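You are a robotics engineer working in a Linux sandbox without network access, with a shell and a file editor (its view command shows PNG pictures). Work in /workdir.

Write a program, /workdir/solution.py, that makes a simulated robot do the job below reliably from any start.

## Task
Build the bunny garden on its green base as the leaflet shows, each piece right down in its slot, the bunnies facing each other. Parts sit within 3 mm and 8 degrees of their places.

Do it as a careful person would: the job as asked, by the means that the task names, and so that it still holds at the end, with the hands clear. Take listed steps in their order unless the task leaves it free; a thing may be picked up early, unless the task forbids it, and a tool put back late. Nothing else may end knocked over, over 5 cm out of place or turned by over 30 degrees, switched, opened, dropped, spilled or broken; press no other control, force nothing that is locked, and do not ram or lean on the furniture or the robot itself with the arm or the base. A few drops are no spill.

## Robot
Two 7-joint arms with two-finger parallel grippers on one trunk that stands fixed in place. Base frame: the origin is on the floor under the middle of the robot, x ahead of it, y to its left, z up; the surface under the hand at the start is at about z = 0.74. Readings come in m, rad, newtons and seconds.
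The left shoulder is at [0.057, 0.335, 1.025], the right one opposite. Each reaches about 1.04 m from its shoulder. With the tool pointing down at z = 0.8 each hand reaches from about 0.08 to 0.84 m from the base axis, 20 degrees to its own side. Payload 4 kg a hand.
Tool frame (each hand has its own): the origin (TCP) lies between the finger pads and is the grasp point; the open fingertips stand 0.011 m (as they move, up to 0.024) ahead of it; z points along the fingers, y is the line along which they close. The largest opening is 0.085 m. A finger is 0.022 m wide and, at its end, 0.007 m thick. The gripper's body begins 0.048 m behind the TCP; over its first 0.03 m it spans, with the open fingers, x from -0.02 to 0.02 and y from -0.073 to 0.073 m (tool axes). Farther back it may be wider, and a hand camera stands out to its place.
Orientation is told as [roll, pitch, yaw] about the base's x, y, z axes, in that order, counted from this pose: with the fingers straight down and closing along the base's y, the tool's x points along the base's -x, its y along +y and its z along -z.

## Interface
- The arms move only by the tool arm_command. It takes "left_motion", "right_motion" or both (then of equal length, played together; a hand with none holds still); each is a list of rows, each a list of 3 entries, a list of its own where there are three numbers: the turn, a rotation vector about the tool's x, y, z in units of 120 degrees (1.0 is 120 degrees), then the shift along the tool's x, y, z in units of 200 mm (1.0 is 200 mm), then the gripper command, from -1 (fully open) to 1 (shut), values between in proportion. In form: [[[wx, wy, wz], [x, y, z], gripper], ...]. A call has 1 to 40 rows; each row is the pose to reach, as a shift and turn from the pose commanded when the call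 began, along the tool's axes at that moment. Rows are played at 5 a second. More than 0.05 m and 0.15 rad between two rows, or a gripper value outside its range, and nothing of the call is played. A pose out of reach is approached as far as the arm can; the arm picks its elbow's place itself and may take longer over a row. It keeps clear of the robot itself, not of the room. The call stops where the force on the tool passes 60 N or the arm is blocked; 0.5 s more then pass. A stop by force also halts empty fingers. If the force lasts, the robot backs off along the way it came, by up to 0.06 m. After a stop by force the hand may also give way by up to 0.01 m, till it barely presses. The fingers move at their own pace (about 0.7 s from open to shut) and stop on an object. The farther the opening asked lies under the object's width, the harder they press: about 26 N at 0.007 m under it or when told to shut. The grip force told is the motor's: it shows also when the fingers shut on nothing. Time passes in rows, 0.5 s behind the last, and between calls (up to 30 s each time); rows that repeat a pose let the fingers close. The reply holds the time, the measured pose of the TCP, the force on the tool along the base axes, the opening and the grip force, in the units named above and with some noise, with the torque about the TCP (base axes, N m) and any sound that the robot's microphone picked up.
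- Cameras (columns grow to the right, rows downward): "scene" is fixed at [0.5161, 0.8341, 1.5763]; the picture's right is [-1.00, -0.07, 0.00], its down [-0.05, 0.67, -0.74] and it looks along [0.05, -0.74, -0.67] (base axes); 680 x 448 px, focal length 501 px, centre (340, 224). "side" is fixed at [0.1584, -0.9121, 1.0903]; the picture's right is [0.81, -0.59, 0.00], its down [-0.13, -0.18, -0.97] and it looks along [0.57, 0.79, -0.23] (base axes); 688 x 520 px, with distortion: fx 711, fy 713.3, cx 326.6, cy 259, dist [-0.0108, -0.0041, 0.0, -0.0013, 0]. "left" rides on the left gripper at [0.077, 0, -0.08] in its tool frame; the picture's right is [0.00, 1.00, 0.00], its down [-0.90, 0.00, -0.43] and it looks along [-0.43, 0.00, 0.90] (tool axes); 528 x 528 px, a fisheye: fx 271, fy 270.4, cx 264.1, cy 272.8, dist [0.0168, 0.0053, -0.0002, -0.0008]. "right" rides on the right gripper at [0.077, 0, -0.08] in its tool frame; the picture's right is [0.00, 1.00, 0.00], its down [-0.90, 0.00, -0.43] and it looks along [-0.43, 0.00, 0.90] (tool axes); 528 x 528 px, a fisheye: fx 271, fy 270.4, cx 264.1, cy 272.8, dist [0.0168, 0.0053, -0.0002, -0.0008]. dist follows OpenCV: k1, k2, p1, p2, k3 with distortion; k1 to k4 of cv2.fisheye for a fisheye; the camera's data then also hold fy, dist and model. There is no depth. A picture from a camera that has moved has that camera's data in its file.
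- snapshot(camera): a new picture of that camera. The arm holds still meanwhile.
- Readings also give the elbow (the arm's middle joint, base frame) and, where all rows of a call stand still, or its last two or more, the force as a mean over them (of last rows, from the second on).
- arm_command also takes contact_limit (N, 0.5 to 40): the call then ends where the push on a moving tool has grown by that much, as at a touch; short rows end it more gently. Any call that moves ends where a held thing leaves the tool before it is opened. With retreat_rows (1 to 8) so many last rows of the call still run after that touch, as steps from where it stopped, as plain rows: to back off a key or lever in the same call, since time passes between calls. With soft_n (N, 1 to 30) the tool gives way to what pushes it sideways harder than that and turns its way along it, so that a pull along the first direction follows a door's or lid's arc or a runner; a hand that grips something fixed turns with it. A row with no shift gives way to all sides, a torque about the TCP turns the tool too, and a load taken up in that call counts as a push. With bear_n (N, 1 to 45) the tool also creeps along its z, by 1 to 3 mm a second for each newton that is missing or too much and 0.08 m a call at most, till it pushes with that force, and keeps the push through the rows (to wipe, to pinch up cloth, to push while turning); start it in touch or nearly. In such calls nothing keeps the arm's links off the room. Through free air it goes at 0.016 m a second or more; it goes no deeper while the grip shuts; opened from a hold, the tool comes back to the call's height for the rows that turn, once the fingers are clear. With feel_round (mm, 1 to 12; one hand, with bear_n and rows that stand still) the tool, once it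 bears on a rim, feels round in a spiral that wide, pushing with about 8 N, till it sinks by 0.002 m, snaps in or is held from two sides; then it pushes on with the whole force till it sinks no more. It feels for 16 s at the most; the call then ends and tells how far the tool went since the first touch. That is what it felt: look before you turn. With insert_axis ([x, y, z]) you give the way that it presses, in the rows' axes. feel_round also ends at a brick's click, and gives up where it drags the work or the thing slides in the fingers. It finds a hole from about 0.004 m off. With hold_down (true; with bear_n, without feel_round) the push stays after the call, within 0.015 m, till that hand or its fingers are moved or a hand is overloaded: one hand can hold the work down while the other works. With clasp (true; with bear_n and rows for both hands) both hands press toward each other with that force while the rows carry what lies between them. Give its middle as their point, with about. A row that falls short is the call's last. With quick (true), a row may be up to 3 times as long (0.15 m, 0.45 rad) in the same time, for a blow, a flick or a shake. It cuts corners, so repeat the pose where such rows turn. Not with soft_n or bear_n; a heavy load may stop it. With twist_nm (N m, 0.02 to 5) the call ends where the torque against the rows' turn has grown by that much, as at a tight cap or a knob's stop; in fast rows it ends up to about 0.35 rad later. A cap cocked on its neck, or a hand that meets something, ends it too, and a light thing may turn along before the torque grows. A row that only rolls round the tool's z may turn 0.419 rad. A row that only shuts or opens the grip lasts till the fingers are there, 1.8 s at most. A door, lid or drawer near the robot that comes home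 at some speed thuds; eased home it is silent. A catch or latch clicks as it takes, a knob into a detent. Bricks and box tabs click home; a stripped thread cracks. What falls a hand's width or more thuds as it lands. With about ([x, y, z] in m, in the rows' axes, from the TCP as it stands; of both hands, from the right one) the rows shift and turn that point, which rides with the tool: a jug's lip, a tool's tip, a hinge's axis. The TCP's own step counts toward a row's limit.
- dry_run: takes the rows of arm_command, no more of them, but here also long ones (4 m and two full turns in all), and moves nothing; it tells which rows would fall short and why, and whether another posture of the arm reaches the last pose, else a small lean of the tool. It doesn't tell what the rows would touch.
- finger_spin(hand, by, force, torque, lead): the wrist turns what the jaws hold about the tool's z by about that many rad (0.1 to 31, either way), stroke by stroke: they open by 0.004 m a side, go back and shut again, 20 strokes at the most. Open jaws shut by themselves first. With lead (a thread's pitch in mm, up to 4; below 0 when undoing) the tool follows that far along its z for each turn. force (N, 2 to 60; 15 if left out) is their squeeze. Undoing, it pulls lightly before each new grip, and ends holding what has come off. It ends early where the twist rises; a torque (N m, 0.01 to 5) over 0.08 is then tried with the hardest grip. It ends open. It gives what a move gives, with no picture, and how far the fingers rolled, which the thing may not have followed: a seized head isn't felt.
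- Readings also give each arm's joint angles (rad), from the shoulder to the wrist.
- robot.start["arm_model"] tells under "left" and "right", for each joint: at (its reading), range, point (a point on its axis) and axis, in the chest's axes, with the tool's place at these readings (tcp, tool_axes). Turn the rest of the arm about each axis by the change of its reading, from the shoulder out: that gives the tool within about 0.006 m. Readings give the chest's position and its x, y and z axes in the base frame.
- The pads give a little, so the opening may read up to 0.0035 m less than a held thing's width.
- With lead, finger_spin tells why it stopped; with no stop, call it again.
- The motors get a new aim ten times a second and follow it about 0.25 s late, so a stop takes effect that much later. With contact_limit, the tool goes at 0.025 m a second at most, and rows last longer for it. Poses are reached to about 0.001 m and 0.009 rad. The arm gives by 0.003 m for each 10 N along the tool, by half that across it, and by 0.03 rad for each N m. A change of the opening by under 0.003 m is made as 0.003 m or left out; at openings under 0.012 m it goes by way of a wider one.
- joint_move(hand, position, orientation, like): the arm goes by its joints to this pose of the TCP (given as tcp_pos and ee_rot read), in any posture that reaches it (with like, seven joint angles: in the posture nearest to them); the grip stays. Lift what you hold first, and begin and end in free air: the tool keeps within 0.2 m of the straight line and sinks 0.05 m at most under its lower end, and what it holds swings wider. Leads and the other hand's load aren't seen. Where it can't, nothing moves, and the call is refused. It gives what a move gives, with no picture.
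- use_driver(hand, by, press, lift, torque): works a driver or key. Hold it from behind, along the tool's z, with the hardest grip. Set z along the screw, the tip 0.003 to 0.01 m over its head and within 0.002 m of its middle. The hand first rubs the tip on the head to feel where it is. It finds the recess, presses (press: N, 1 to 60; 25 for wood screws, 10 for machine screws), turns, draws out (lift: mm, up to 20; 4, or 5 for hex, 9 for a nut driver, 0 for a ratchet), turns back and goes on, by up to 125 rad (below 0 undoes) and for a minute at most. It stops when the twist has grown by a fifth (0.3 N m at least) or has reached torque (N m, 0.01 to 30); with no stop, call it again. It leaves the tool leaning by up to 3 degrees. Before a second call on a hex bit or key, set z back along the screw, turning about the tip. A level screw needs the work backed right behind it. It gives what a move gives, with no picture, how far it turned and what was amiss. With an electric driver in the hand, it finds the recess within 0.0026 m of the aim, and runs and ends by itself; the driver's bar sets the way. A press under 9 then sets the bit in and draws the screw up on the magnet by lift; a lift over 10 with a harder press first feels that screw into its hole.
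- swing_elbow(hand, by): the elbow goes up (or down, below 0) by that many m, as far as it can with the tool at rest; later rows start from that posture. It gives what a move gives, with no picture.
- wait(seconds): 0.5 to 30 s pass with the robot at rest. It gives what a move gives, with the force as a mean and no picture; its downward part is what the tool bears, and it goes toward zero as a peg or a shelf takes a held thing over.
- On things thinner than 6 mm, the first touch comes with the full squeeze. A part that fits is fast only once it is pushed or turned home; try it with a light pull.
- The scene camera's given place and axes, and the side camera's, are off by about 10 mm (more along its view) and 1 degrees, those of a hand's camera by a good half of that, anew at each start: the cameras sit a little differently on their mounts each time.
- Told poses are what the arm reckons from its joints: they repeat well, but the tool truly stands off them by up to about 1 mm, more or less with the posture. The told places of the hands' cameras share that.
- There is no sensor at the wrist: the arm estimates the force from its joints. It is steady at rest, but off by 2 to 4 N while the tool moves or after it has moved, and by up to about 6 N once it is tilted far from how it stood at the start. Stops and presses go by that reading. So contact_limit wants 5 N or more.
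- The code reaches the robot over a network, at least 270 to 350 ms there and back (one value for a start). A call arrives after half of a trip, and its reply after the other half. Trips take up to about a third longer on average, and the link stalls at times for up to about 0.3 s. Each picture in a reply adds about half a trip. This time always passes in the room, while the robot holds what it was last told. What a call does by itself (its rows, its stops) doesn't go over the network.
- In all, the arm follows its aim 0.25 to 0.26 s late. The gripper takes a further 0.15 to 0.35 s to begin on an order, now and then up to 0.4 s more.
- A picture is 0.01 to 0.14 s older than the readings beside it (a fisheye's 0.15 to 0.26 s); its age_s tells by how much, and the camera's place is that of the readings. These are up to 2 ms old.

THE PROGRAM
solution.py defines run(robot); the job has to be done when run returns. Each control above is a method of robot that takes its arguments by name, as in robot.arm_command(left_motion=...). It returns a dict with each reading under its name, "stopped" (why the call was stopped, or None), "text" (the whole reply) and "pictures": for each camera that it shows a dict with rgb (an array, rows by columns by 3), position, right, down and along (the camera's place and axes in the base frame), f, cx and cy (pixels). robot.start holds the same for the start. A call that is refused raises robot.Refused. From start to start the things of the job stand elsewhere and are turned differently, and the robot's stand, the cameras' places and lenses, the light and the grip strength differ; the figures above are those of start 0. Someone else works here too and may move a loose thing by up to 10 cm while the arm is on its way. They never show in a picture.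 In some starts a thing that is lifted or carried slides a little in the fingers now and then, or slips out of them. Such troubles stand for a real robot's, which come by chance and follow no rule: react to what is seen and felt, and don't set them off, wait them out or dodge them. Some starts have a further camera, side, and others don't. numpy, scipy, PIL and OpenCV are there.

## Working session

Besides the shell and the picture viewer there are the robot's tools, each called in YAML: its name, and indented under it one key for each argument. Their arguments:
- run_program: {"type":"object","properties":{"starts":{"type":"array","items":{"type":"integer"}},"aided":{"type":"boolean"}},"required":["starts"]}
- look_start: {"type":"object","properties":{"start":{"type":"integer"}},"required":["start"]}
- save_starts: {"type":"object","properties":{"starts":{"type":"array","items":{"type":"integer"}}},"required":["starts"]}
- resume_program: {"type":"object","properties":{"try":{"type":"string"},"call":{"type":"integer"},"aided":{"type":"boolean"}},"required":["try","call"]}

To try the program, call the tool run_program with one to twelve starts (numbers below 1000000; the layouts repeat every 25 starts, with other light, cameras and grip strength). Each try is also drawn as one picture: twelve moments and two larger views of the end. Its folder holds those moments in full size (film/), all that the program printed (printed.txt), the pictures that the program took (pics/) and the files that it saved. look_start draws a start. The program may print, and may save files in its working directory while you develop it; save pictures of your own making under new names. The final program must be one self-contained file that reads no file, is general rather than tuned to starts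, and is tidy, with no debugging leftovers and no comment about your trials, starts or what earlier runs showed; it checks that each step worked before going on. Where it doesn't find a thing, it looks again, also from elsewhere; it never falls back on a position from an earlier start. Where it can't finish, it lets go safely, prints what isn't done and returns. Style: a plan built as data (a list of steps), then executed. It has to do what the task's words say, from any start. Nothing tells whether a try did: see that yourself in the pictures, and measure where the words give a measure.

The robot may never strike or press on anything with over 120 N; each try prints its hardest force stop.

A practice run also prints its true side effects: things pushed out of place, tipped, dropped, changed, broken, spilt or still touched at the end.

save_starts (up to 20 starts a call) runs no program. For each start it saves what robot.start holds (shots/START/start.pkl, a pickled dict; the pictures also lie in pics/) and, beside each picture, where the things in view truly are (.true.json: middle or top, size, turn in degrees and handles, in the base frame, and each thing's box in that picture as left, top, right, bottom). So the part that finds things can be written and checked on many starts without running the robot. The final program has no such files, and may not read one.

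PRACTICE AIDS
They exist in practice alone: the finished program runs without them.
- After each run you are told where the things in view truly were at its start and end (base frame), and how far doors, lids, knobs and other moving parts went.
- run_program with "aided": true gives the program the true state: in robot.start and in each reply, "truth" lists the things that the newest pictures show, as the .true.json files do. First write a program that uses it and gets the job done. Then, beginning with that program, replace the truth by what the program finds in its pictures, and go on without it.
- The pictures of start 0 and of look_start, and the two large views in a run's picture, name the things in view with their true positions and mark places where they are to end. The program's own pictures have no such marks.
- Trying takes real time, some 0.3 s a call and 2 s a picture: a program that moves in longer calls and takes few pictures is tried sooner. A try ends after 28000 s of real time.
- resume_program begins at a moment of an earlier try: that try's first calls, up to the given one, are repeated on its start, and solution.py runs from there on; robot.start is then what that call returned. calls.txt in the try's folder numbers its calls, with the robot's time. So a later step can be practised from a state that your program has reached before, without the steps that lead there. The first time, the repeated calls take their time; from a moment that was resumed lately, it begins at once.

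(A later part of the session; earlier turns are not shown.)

```bash
cd /workdir && ls && wc -l src/* && cat src/7_job.py
```

```text
build.sh
dev
pics
runs
shots
solution.py
src
start0
summ.py
view
   101 src/1_geometry.py
   257 src/2_shapes.py
   271 src/3_vision.py
   463 src/4_scene.py
   688 src/5_planner.py
   155 src/6_arms.py
   563 src/7_job.py
  2498 total


# ---------------------------------------------------------------- the job

@dataclass(eq=False)
class Step:
    """A piece to be set into its seat, a pose in the frame of the base; with no seat, the one near a point is set aside."""
    name: str
    kind: str
    seat: np.ndarray
    near: np.ndarray = None


def aside(piece):
    return Step(f'setting the {piece.kind} aside', piece.kind, None, piece.middle)


def seat(x, y, yaw=0, height=0):
    return flat_pose(x * MM, y * MM, BASE_HEIGHT - SLOT_DEPTH + height * MM, yaw * DEG)


def make_plan():
    """The steps of the leaflet in their order."""
    steps = [Step('door wall', 'door', seat(-58, 1)), Step('window wall', 'window', seat(-58, 47)),
             Step('roof', 'roof', seat(-58, 24, height=80)),
             Step('green tree', 'green tree', seat(62, 25)), Step('pink tree', 'pink tree', seat(62, 25, 90)),
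             Step('egg', 'egg', seat(6, 21)),
             Step('black bunny', 'black bunny', seat(-50, -30, 180)), Step('beige bunny', 'beige bunny', seat(68, -55))]
    fences = {'back left': (-55, 75), 'back right': (55, 75), 'left': (-116, 11, 90), 'right': (116, 11, 90)}
    steps += [Step(f'{where} fence', 'fence', seat(*place)) for where, place in fences.items()]
    return steps + [Step(f'carrot {k + 1}', 'carrot', seat(x, -65)) for k, x in enumerate((-90, -57, -24, 9))]


# TCP, heading, lean and roll of the left hand's views; the right hand's are their mirror image.
SURVEY = [((0.62, 0.44, 0.96), 0, 15, 0), ((0.54, 0.27, 0.96), 0, 22, 0), ((0.64, 0.17, 0.96), -15, 15, 60),
          ((0.62, 0.06, 0.92), -30, 12, 90), ((0.57, -0.02, 0.92), -30, 15, 0), ((0.60, 0.02, 0.92), -30, 12, -90),
          ((0.62, 0.27, 0.97), 0, 15, -70)]
SURVEY_SHIFTS = [(0, 0, 0), (0.03, 0.08, -0.01), (-0.07, -0.05, 0.03)]
# Shift toward the camera's side, lean and roll of the views around a point.
AROUND = [(0.05, 10, -85), (0.04, 8, 0), (-0.17, 18, 0), (0.05, 10, 85)]
# Offsets (mm, in the piece's frame) that are tried in turn when a piece lands on the rim of its slot.
NUDGES = np.vstack([np.zeros((2, 2)), circle(0, 0, 0.9, 4)[[0, 2, 1, 3]], circle(0, 0, 1.7, 8)[[0, 4, 2, 6, 1, 5, 3, 7]]])
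MOST_MOVES, MOST_LOOKS, MOST_SURVEYS = 12, 70, 9


class Builder:
    """Carries out the steps with both arms."""

    def __init__(self, robot, plan):
        self.plan, self.arms = plan, {side: Arm(robot, side) for side in SIDES}
        self.scene = Scene([(step.kind, step.seat) for step in plan])
        self.arm, self.surveys, self.calibrated = self.arms['right'], 0, set()
        self.step, self.errands, self.moves, self.bad_grip = None, [], Counter(), False
        self.unsure, self.focus, self.trusted = True, None, []
        self.base_origin = self.base_approved = None

    @property
    def helper(self):
        return self.arms[OTHER_SIDE[self.arm.side]]

    def use(self, side):
        """Takes the other arm out of the way."""
        for arm in self.arms.values():
            if arm.side != side:
                arm.park()
        self.arm = self.arms[side]
        return self.arm

    # ------------------------------------------------------------ looking

    def survey(self):
        """Looks over the whole table with both hands, each time from other places."""
        shots, shift = [], SURVEY_SHIFTS[self.surveys % len(SURVEY_SHIFTS)]
        self.surveys += 1
        for side, sign in SIDES.items():
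            arm, own = self.use(side), []
            for position, heading, lean, roll in SURVEY:
                view = leaning_tool(np.add(position, shift) * (1, sign, 1), sign * heading * DEG, lean * DEG, sign * roll * DEG)
                arm.travel(view, OPEN)
                own.append(arm.look())
            mount = None if side in self.calibrated else calibrate(own)
            if mount is not None:
                arm.mount = mount
                self.calibrated.add(side)
                log('mount', side, np.round(mount[:3, 3] / MM, 1), np.round(spin_of(mount[:3, :3]) * 1000, 1))  # DEV
            shots += own if side in self.calibrated else []
        if shots:
            self.scene.update(shots)
        log_scene(self)  # DEV

    def look_around(self, point):
        """Looks at a point from four sides."""
        side = self.arm.side if self.arm.load or point[1] * SIDES[self.arm.side] > -0.08 else 'left' if point[1] > 0 else 'right'
        arm, shots, way = self.use(side), [], point - shoulder_of(side)
        for offset, lean, roll in AROUND[::1 if wrist_angles(side, arm.aim)[1] < 0 else -1]:
            view = leaning_tool(np.r_[point[:2], TRAVEL_Z + 0.02], np.arctan2(way[1], way[0]), lean * DEG, roll * DEG)
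            view = shifted(view, offset * view[:3, 0] * (X + Y))
            view[0, 3] = np.clip(view[0, 3], 0.58 if arm.load else 0.5, 0.72)
            arm.travel(view, None if arm.load else OPEN)
            shots.append(arm.look())
        self.scene.update(shots)
        log_scene(self)  # DEV

    def take_stock(self):
        """Looks again where something went wrong, and with empty hands farther afield while anything is lacking."""
        if self.focus is not None:
            self.look_around(self.focus)
        self.focus = None
        for _ in SURVEY_SHIFTS:
            if self.wants_survey() and not self.arm.load:
                self.survey()
        if len(self.calibrated) < 2 or not self.scene.one('base'):
            raise Mishap('the base cannot be made out')
        self.unsure = False

    def wants_survey(self):
        lacking = any(self.scene.lacking(kind) for kind in COUNTS if kind not in FIXTURES[1:])
        return self.surveys < MOST_SURVEYS and (lacking or len(self.calibrated) < 2)

    def question(self, things):
        """Has these things looked at anew, unless that was just done."""
        things = [thing for thing in things if thing not in self.trusted]
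        if things:
            self.focus, self.trusted = things[0].middle, self.trusted + things
            raise Doubt(f'the {things[0].kind} is not where it was')

    def checked_look(self):
        """A picture that shows everything where it is thought to be."""
        shot = self.arm.look()
        self.question(self.scene.doubted(shot, self.arm.held))
        return shot

    # ------------------------------------------------------------ planning

    def seated(self, step, within=3.2 * MM, turned_by=6 * DEG):
        """The piece that sits in a step's seat as it should."""
        base = self.scene.one('base')
        for piece in self.scene.all(step.kind) if base else ():
            distance, angle = error_from(base.pose @ step.seat, piece)
            if distance < within and angle < turned_by:
                return piece
        return None

    def undone(self):
        return [step for step in self.plan if not self.seated(step)]

    def on_base(self, kind):
        return [piece for piece in self.scene.all(kind) if over_base(piece.middle, self.scene.things)]

    def next_step(self):
        """The first step that isn't done and may still be tried, unless a piece has to be set aside first."""
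        self.errands = [errand for errand in self.errands if self.moves[errand.name] < MOST_MOVES and self.candidates(errand)]
        undone = self.undone()
        for step in self.errands + undone:
            riders = [aside(rider) for kind, lower in RIDES_ON.items() if step.kind in lower for rider in self.on_base(kind)]
            unsupported = step in undone and any(other.kind in RIDES_ON.get(step.kind, ()) for other in undone)
            if not unsupported and all(self.moves[task.name] < MOST_MOVES for task in [*riders, step]):
                return riders[0] if riders else step
        return None

    def candidates(self, step):
        """The pieces that a step may take; one that is astray on the base goes first."""
        if step.seat is None:
            return [piece for piece in self.scene.all(step.kind) if np.linalg.norm(piece.middle - step.near) < 0.015]
        free = [piece for piece in self.scene.all(step.kind) if all(self.seated(other) is not piece for other in self.plan)]
        return [piece for piece in self.on_base(step.kind) if piece in free] or free

    def destinations(self, step, piece):
        """Lists of goals for a piece: its seat, places where it can stand meanwhile, and places where it can lie."""
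        kind, others = step.kind, [thing for thing in self.scene.things if thing is not piece]
        goals = [] if step.seat is None else seat_goals(kind, self.scene.one('base').pose @ step.seat)
        yield goals
        rests = resting_places(kind, others, self.scene.area)
        upright = by_way_of(kind, rests, goals, others) if goals else [(rest, 0) for rest in rests]
        yield upright
        lying = kind not in FLAT and tilt_of(piece.pose) > 30 * DEG
        rests = resting_places(kind, others, self.scene.area, piece.pose[:3, :3]) if lying else []
        yield upright + [(rest, DETOUR + cost / 2) for rest, cost in by_way_of(kind, rests, goals + upright, others)]

    def relay(self, step, piece):
        """The planner for passing a piece from hand to hand; at worst it goes to any place where it can stand."""
        others = [thing for thing in self.scene.things if thing is not piece]
        goals = [*chain(*self.destinations(step, piece)), *((rest, 2 * EASY) for rest in resting_places(step.kind, others, self.scene.area))]
        spots = free_spots(others, self.scene.area, 3)
        if not goals or not spots:
            raise Mishap(f'there is no room for the {step.kind}')
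        return Relay(step.kind, goals, others, spots)

    def choose_transfer(self, step):
        """The next move of a piece for a step, and the goals that it is made for."""
        best, limit, pieces = None, HOPELESS, self.candidates(step)
        if not pieces:
            raise Mishap(f'no {step.kind} was found')
        for stage, lists in enumerate(zip(*[self.destinations(step, piece) for piece in pieces])):
            grasps = grasps_of(step.kind) + (spare_grasps_of(step.kind) if stage == 2 and step.kind not in FLAT else [])
            for piece, goals in zip(pieces, lists):
                transfer = plan_transfer(piece, grasps, goals, self.scene.things, limit)
                if transfer:
                    best, limit = (transfer, goals), transfer.cost - 0.2
            if limit < EASY * (1 + 1.3 * stage):
                break
        for piece in pieces:
            transfer = None if best else self.relay(step, piece).pick(piece)
            best = (transfer, []) if transfer else best
        if best is None:
            self.focus, hindering = pieces[0].middle, in_the_way(pieces[0], self.scene.things)
            self.errands = [aside(piece) for piece in hindering + pieces[:1]] if hindering else []
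            raise Mishap(f'no way was found to take the {step.kind}')
        return best

    def choose_drop(self, step, goals):
        """Where and how the hand is to leave its piece; None if the other hand has to take it."""
        arm = self.arm
        for options in () if by_edges(step.kind, arm.grasp) else chain([goals], islice(self.destinations(step, *arm.held), 2)):
            drop = plan_drop(arm.side, arm.grasp, step.kind, options, self.scene.things)
            if drop:
                return drop
        return None

    # ------------------------------------------------------------ moving pieces

    def close_in(self, arm, transfer, prior, hiders=()):
        """From just outside a thing: looks at it once more, moves in and grips it."""
        piece, pick, outside = transfer.piece, transfer.pick, arm.tool
        fit = refine(piece, [arm.look()], [*self.scene.things, *hiders], prior)
        shift = Thing(piece.kind, fit.pose).middle - piece.middle
        turn = spin_of(fit.pose[:3, :3] @ piece.pose[:3, :3].T)
        log('   seen', round(fit.support, 2), int(fit.length), np.round(shift / MM, 1), np.round(turn / DEG, 1), versus(piece.kind, fit.pose))  # DEV
        self.question([piece] if fit.support < FOUND and fit.length > 60 and not hiders else [])
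        if np.linalg.norm(shift) > 5 * MM or np.linalg.norm(turn) > 10 * DEG:
            raise Mishap(f'the {piece.kind} is not where it was')
        if not hiders:
            shift, turn = shift * (X + Y), turn * Z if tilt_of(piece.pose) < 4 * DEG or by_edges(piece.kind, transfer.grasp) else turn
        tool = shifted(turned(pick.tool, turn, piece.middle), shift - by_edges(piece.kind, transfer.grasp) * 0.8 * MM * Z)
        arm.line(shifted(tool, 0.7 * STAND_OFF * pick.away))
        arm.line(tool, 0.003, contact_limit=TOUCH)
        missed = apart(arm.tool, tool)[0] > 3 * MM
        if not missed:
            arm.grip(SHUT)
            missed = not -4 * MM < arm.gap - transfer.grasp.width < 2.5 * MM
        log('   grip', round(arm.gap / MM, 1), np.round((arm.tool - tool)[:3, 3] / MM, 1))  # DEV
        if missed:
            arm.grip(pick.opening)
            arm.line(outside, 0.008)
            raise Mishap(f'the fingers did not get hold of the {piece.kind}')

    def take_hold(self, transfer):
        arm, piece, pick = self.use(transfer.side), transfer.piece, transfer.pick
        log('PICK', piece.kind, describe(transfer))  # DEV
        self.focus = piece.middle
        outside = within_reach(arm.side, shifted(pick.tool, STAND_OFF * pick.away))
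        arm.travel(outside, pick.opening)
        self.checked_look()
        arm.lower(outside)
        standing = belief((1.5, 1.5, 0.5), (1, 1, 1 if piece.kind in FLAT else 4))
        self.close_in(arm, transfer, standing if tilt_of(piece.pose) < 4 * DEG else belief((2, 2, 0.5), (2, 2, 4)))

    def pick(self, transfer):
        self.take_hold(transfer)
        arm, piece, pick = self.arm, transfer.piece, transfer.pick
        self.scene.things.remove(piece)
        arm.load, arm.width, self.scene.held = Thing(piece.kind, inverse(pick.tool) @ pick.place), transfer.grasp.width, piece.kind
        in_slot = piece.kind in FLAT and tilt_of(pick.place) < 15 * DEG
        arm.line(shifted(arm.tool, 0.02 * (pick.place[:3, 2] if in_slot else Z)), 0.006)

    def hand_over(self, step):
        """Has the other hand take the piece in the air, with a grasp that can set it down."""
        giver, taker, held = self.arm, self.helper, self.arm.grasp
        meeting = self.relay(step, *giver.held).meeting(giver.side, held)
        if not meeting:
            raise Mishap(f'no way was found to set the {step.kind} down')
        _, place, grasp = meeting
        log('HANDOVER', np.round(place[:3, 3], 3), np.round(grasp.tool[:3, 3] / MM), np.round((place @ held.tool)[:3, 2], 2), np.round((place @ grasp.tool)[:3, 2], 2), np.round(wrist_angles(giver.side, place @ held.tool), 1), np.round(wrist_angles(taker.side, place @ grasp.tool), 1))  # DEV
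< truncated lines 294-310 >
...2 * HANDOVER_MARGIN)
        giver.line(giver.tool @ pose(-2 * STAND_OFF * Z))
        giver.park()

    def place_base(self):
        """Slides the base a little if a seat is out of reach, and tells whether it lay well already."""
        base, scene = self.scene.one('base'), self.scene
        if self.base_origin is None:
            self.base_origin = base.pose
        elif np.all(np.array(apart(base.pose, self.base_approved)) < (8 * MM, 4 * DEG)):
            return True
        haul = ease_base(base, self.base_origin, scene.seats, [self.plan.index(step) for step in self.undone()], scene.things)
        self.base_approved = haul.drop.place if haul else base.pose
        if haul:
            self.take_hold(haul)
            self.arm.line(self.arm.tool @ inverse(haul.pick.tool) @ haul.drop.tool, 0.004, contact_limit=2 * GUARD)
            scene.move_board(base, self.arm.tool @ inverse(haul.grasp.tool))
            self.arm.grip(haul.drop.opening)
            self.arm.rise()
            self.unsure = True
        return not haul

    def call_helper(self, tool, held):
        """Brings the free hand to where it sees a piece that the other holds with this pose of its tool."""
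        arm, helper = self.arm, self.helper
        helper.park()
        gripper = Thing('hand', held.pose @ arm.grasp.tool, hand_shape(round(arm.width / MM)))
        view = viewpoint(helper.side, helper.aim, arm.side, [tool, arm.tool], held, gripper, self.scene.things, helper.can_travel)
        log('   view', view is not None and (np.round(view[:3, 3] - held.middle, 2), np.round(wrist_angles(helper.side, view), 1), round(np.arccos(-view[2, 2]) / DEG)))  # DEV
        if view is not None:
            with suppress(Mishap):
                helper.travel(view, OPEN)

    def both_looks(self, board):
        """A picture from each hand, set right by the board."""
        arm, shots = self.arm, [self.arm.look(), self.helper.look()]
        if board and not self.scene.align(board, shots, [shots[0].hand] + arm.held):
            raise Doubt(f'the {board.kind} is not where it was')
        return shots

    def see_load(self, shots):
        """The held piece's pose in the tool frame; the arm notes how it has slid."""
        arm = self.arm
        fit = fit_in_hand(arm.load, shots, self.scene.things)
        log('   held', round(fit.support, 2), int(fit.length), in_hand(arm, shots[0], fit), versus(arm.load.kind, fit.pose))  # DEV
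        if fit.support < GONE / 2 and fit.length > 150:
            raise Mishap(f'the {arm.load.kind} does not lie in the fingers as it should')
        if fit.support < GONE:
            return arm.load.pose
        seen = inverse(shots[0].tool) @ fit.pose
        change = seen @ inverse(arm.load.pose)
        slid = pose(change[:3, 3] * (X + Z), spin(spin_of(change[:3, :3]) * Y)) @ arm.load.pose
        arm.load.pose = seen if arm.load.kind in ROUND else slid
        return seen

    def has_slid(self, grasp):
        return np.any(np.array(apart(grasp.tool, self.arm.grasp.tool)) > (4 * MM, 5 * DEG))

    def guide_offset(self, kind, shots, hiders):
        """How far the tops of the pieces on which this kind rides stand off their places."""
        offsets = []
        for guide in self.scene.all(*RIDES_ON[kind]):
            slot, fit = self.scene.slot_under(guide), fit_in_slot(guide, shots, self.scene.things + hiders)
            log('   guide', guide.kind, round(fit.support, 2), int(fit.length), slot is not None and np.round((inverse(slot) @ fit.pose)[:3, 3] / MM, 1), round(tilt_of(fit.pose) / DEG, 1))  # DEV
            if slot is None or fit.length > 100 and (fit.support < GONE or apart(slot, fit.pose)[1] > 6 * DEG):
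                raise Mishap(f'the {guide.kind} does not stand as it should')
            offsets.append((fit.pose - slot)[:3] @ (0, 0, 1.7 * guide.shape.middle[2], 1) * (X + Y))
        return np.mean(offsets, axis=0)

    def insert(self, place, board, grasp):
        """Lowers the piece through each gate over a slot, lined up by sight; false if it needs a new plan."""
        arm, kind = self.arm, self.arm.load.kind
        slot, corners = inverse(board.pose) @ place, SHAPES[kind].corners
        gates = GATES[kind] if board.kind == 'base' else (HOLE_DEPTH,)
        foot = np.array([(0, y, 0) for y in (-0.02, 0.02)]) if kind == 'roof' else corners[corners[:, 2] < 2 * MM]
        tries = dict.fromkeys(gates, 0)
        while max(tries.values()) < len(NUDGES):
            shots = self.both_looks(board)
            load, place = self.see_load(shots), board.pose @ slot
            held, up = Thing(kind, shots[0].tool @ load), place[:3, 2]
            heights = carry(inverse(place) @ held.pose, foot)[:, 2] - foot[:, 2]
            tool = place @ inverse(load)
            rise = fingers_rise(tool, arm.width, self.scene.things)
            log('   at', np.round((inverse(place) @ held.pose)[:3, 3] / MM, 1), np.round(spin_of(place[:3, :3].T @ held.pose[:3, :3]) / DEG, 1), 'h %.1f..%.1f rise %.1f' % (heights.min() / MM, heights.max() / MM, rise / MM))  # DEV
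            if heights.max() < min(rise + 3 * MM, gates[-1] - 1.2 * MM):
                return True
            if self.has_slid(grasp):
                return False
            gate = next((gate for gate in gates if heights.max() > gate - 3 * MM), gates[-1])
            if kind == 'roof' or gate > SLOT_DEPTH:
                tool = shifted(tool, self.guide_offset(kind, shots, [held, shots[0].hand]))
            tool = arm.tool @ inverse(shots[0].tool) @ shifted(tool, place[:3, :2] @ NUDGES[tries[gate]] * MM)
            tries[gate] += 1
            if heights.min() < gate + 2 * MM:
                arm.line(shifted(arm.tool, (gate + 4 * MM - heights.min()) * up), 0.004)
            arm.settle(shifted(tool, (gate + 3 * MM) * up), carry(load, foot))
            end = next((lower + 8 * MM for lower in gates if lower < gate), max(rise - 1.3 * MM, 0))
            arm.line(shifted(tool, max(gate - 10 * MM, end) * up), 0.0013, contact_limit=TOUCH)
            if end + 2.5 * MM < (arm.tool - tool)[:3, 3] @ up < gate - 1.8 * MM:
                arm.line(shifted(tool, end * up), 0.003 if gate > SLOT_DEPTH else 0.0013, contact_limit=TOUCH)
        raise Mishap(f'the {kind} does not go into its slot')

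    def set_down(self, place, grasp):
        """Lowers the piece onto a level top; false if it needs a new plan."""
        arm = self.arm
        self.see_load(self.both_looks(None))
        if self.has_slid(grasp):
            return False
        tool = place @ arm.grasp.tool
        tool = shifted(tool, fingers_rise(tool, arm.width, self.scene.things) * Z)
        arm.line(shifted(tool, 5 * MM * Z), 0.006)
        arm.line(tool, 0.0013, contact_limit=TOUCH)
        return True

    def bring(self, drop, board):
        """Carries the piece to its place and lowers it; false if it needs a new plan."""
        arm, kind, grasp = self.arm, self.arm.load.kind, self.arm.grasp
        self.helper.park()
        arm.carry_over(drop.tool, self.scene.things)
        self.focus = Thing(kind, drop.place).middle
        self.checked_look()
        hover = (GATES[kind][0] if board and board.kind == 'base' else SLOT_DEPTH) + 14 * MM
        tool = within_reach(arm.side, shifted(drop.place @ grasp.tool, hover * (drop.place[:3, 2] if board else Z)))
        self.call_helper(tool, Thing(kind, shifted(drop.place, hover / 2 * Z)))
        self.see_load(self.both_looks(None))
        if self.has_slid(grasp):
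            return False
        arm.lower(tool)
        return self.insert(drop.place, board, grasp) if board else self.set_down(drop.place, grasp)

    def press_down(self, piece, place, sides):
        """Presses a bunny, which the fingers can't lower all the way, down into its pocket."""
        others = [thing for thing in self.scene.things if thing is not piece]
        press = plan_press(place, others, {side: self.arms[side].aim for side in sides})
        if press:
            side, tool = press
            arm = self.arm if len(sides) == 1 else self.use(side)
            outside = within_reach(side, shifted(tool, 1.3 * STAND_OFF * Z))
            arm.travel(outside, PRESS_GAP + 8 * MM)
            arm.lower(outside)
            if arm.line(shifted(tool, 12 * MM * Z), 0.004, contact_limit=TOUCH):
                arm.grip(PRESS_GAP)
                arm.line(shifted(tool, -MM * Z), 0.0013, contact_limit=GUARD)
                log('   PRESS', np.round((inverse(place) @ arm.tool - inverse(place) @ tool)[:3, 3] / MM, 1), round(tilt_of(tool) / DEG), round(arm.gap / MM, 1))  # DEV
                arm.line(shifted(arm.tool, 3 * MM * Z))
                arm.grip(PRESS_GAP + 8 * MM)
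            arm.line(outside, 0.008)
            arm.rise()

    def let_go(self, drop, board):
        """Opens the fingers, draws back and checks that the piece stays as it was put."""
        arm, scene = self.arm, self.scene
        piece, = arm.held
        piece.pose = scene.slot_under(piece, 0.02) if board else drop.place
        scene.things.append(piece)
        arm.load = scene.held = None
        arm.grip(drop.opening)
        arm.line(shifted(arm.tool, STAND_OFF * drop.away), 0.007)
        arm.rise()
        if board and piece.kind in BUNNIES:
            log('   loose', versus(piece.kind, arm.look() and piece.pose))  # DEV
            self.press_down(piece, piece.pose, [arm.side])
        shots = self.both_looks(board)
        others = [thing for thing in scene.things if thing is not piece] + [shots[0].hand]
        fit = fit_placed(piece, shots, others) if board else best_fit(piece.kind, [piece.pose], shots, others)
        distance, angle = apart(fit.pose, piece.pose)
        log('   placed', round(fit.support, 2), int(fit.length), np.round((fit.pose - piece.pose)[:3, 3] / MM, 1), round(angle / DEG, 1), versus(piece.kind, fit.pose))  # DEV
        self.helper.park()
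        if fit.support < FOUND or board and (distance > 2.5 * MM or angle > 4.5 * DEG):
            raise Mishap(f'the {piece.kind} may not stand as it should')
        piece.pose, self.focus = fit.pose, None

    def put(self, step, goals):
        for _ in range(6):
            drop, board = self.choose_drop(step, goals), None
            if drop is None:
                self.hand_over(step)
                continue
            log('DROP', step.name, describe(drop))  # DEV
            if self.scene.slot_under(Thing(step.kind, drop.place)) is not None:
                board = min(self.scene.all('base', 'rack'), key=lambda board: apart(board.pose, drop.place)[0])
            if self.bring(drop, board):
                return self.let_go(drop, board)
        raise Mishap(f'the {step.kind} keeps sliding in the fingers')

    def press_again(self, step):
        """Presses a bunny that is caught in its pocket, every other time, and tells whether it did."""
        piece = step.kind in BUNNIES and step.seat is not None and self.seated(step, 8 * MM, 18 * DEG)
        if not piece or self.moves[step.name] % 2:
            return False
        self.unsure, self.focus = True, piece.middle
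        self.press_down(piece, self.scene.one('base').pose @ step.seat, SIDES)
        return True

    def advance(self, step):
        """Brings a step's piece one move nearer to its seat; the last piece is followed by a look at the whole."""
        goals = []
        if not self.arm.load:
            if not self.place_base() or self.press_again(step):
                return
            transfer, goals = self.choose_transfer(step)
            self.pick(transfer)
        self.put(step, goals)
        self.unsure, self.trusted = self.wants_survey(), []
        if not self.undone():
            self.unsure, self.focus = True, self.scene.one('base').middle

    def lay_down(self):
        """Leaves the piece in the hand on a free spot, upright if it may be, and has it looked for there."""
        arm, scene, kind = self.arm, self.scene, self.arm.load.kind
        rests = [(rest, 0) for rest in resting_places(kind, scene.things, scene.area, np.eye(3))]
        drop = None if by_edges(kind, arm.grasp) else plan_drop(arm.side, arm.grasp, kind, rests, scene.things)
        spots = free_spots(scene.things, scene.area, 4) or [np.r_[arm.tool[:2, 3], TABLE_Z]]
        tools = [leaning_tool(spot, 0, 0) for spot in spots]
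        tools = [shifted(tool, (tool[2, 3] + MM - lowest_point(tool, arm.load)) * Z) for tool in tools]
        tool = drop.tool if drop else min(tools, key=partial(strain, arm.side))
        self.helper.park()
        arm.carry_over(tool, scene.things, STAND_OFF)
        if arm.line(shifted(tool, 8 * MM * Z), 0.004, contact_limit=TOUCH):
            arm.line(tool, 0.0013, contact_limit=TOUCH)
        arm.load = scene.held = None
        self.unsure, self.focus = True, tool[:3, 3]
        arm.grip(min(arm.width + 16 * MM, OPEN))
        arm.line(shifted(arm.tool, STAND_OFF * (drop.away if drop else Z)), 0.007)

    # ------------------------------------------------------------ the whole job

    def attempt(self, name, action):
        """Runs an action; after a mishap the table has to be looked at anew, mostly with empty hands."""
        self.moves[name] += 1
        try:
            action()
        except Mishap as mishap:
            print(f'{name}: {mishap}')
            log('MISHAP', name, mishap)  # DEV
            self.unsure, self.bad_grip = True, not isinstance(mishap, Doubt)
            if self.scene.held and not self.arm.load:
                self.focus, self.scene.held = self.arm.tool[:3, 3], None

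    def next_action(self):
        """The name of what is to be done now, and how."""
        if self.arm.load and self.unsure and self.bad_grip:
            return 'laying a piece down', self.lay_down
        if self.unsure:
            return 'looking', self.take_stock
        if not self.arm.load:
            self.step = self.next_step()
        return self.step.name, partial(self.advance, self.step)

    def build(self):
        """Works through the steps, and goes back to any that came undone."""
        for arm in [*self.arms.values()] * 2:
            if apart(arm.aim, arm.home)[0] > 0.02:
                self.attempt('getting ready', arm.unwind)
        while self.unsure or self.arm.load or self.next_step():
            name, action = self.next_action()
            if self.moves[name] >= MOST_LOOKS:
                break
            self.attempt(name, action)

    def finish(self):
        if self.arm.load:
            self.attempt('letting go', self.lay_down)
        for arm in self.arms.values():
            self.attempt('clearing the hands', arm.park)


def run(robot):
    start_log(robot)  # DEV
    builder = Builder(robot, make_plan())
    builder.build()
    builder.finish()
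    left = builder.undone()
    print('Not done: ' + ', '.join(step.name for step in left) if left else 'The bunny garden is built.')
```

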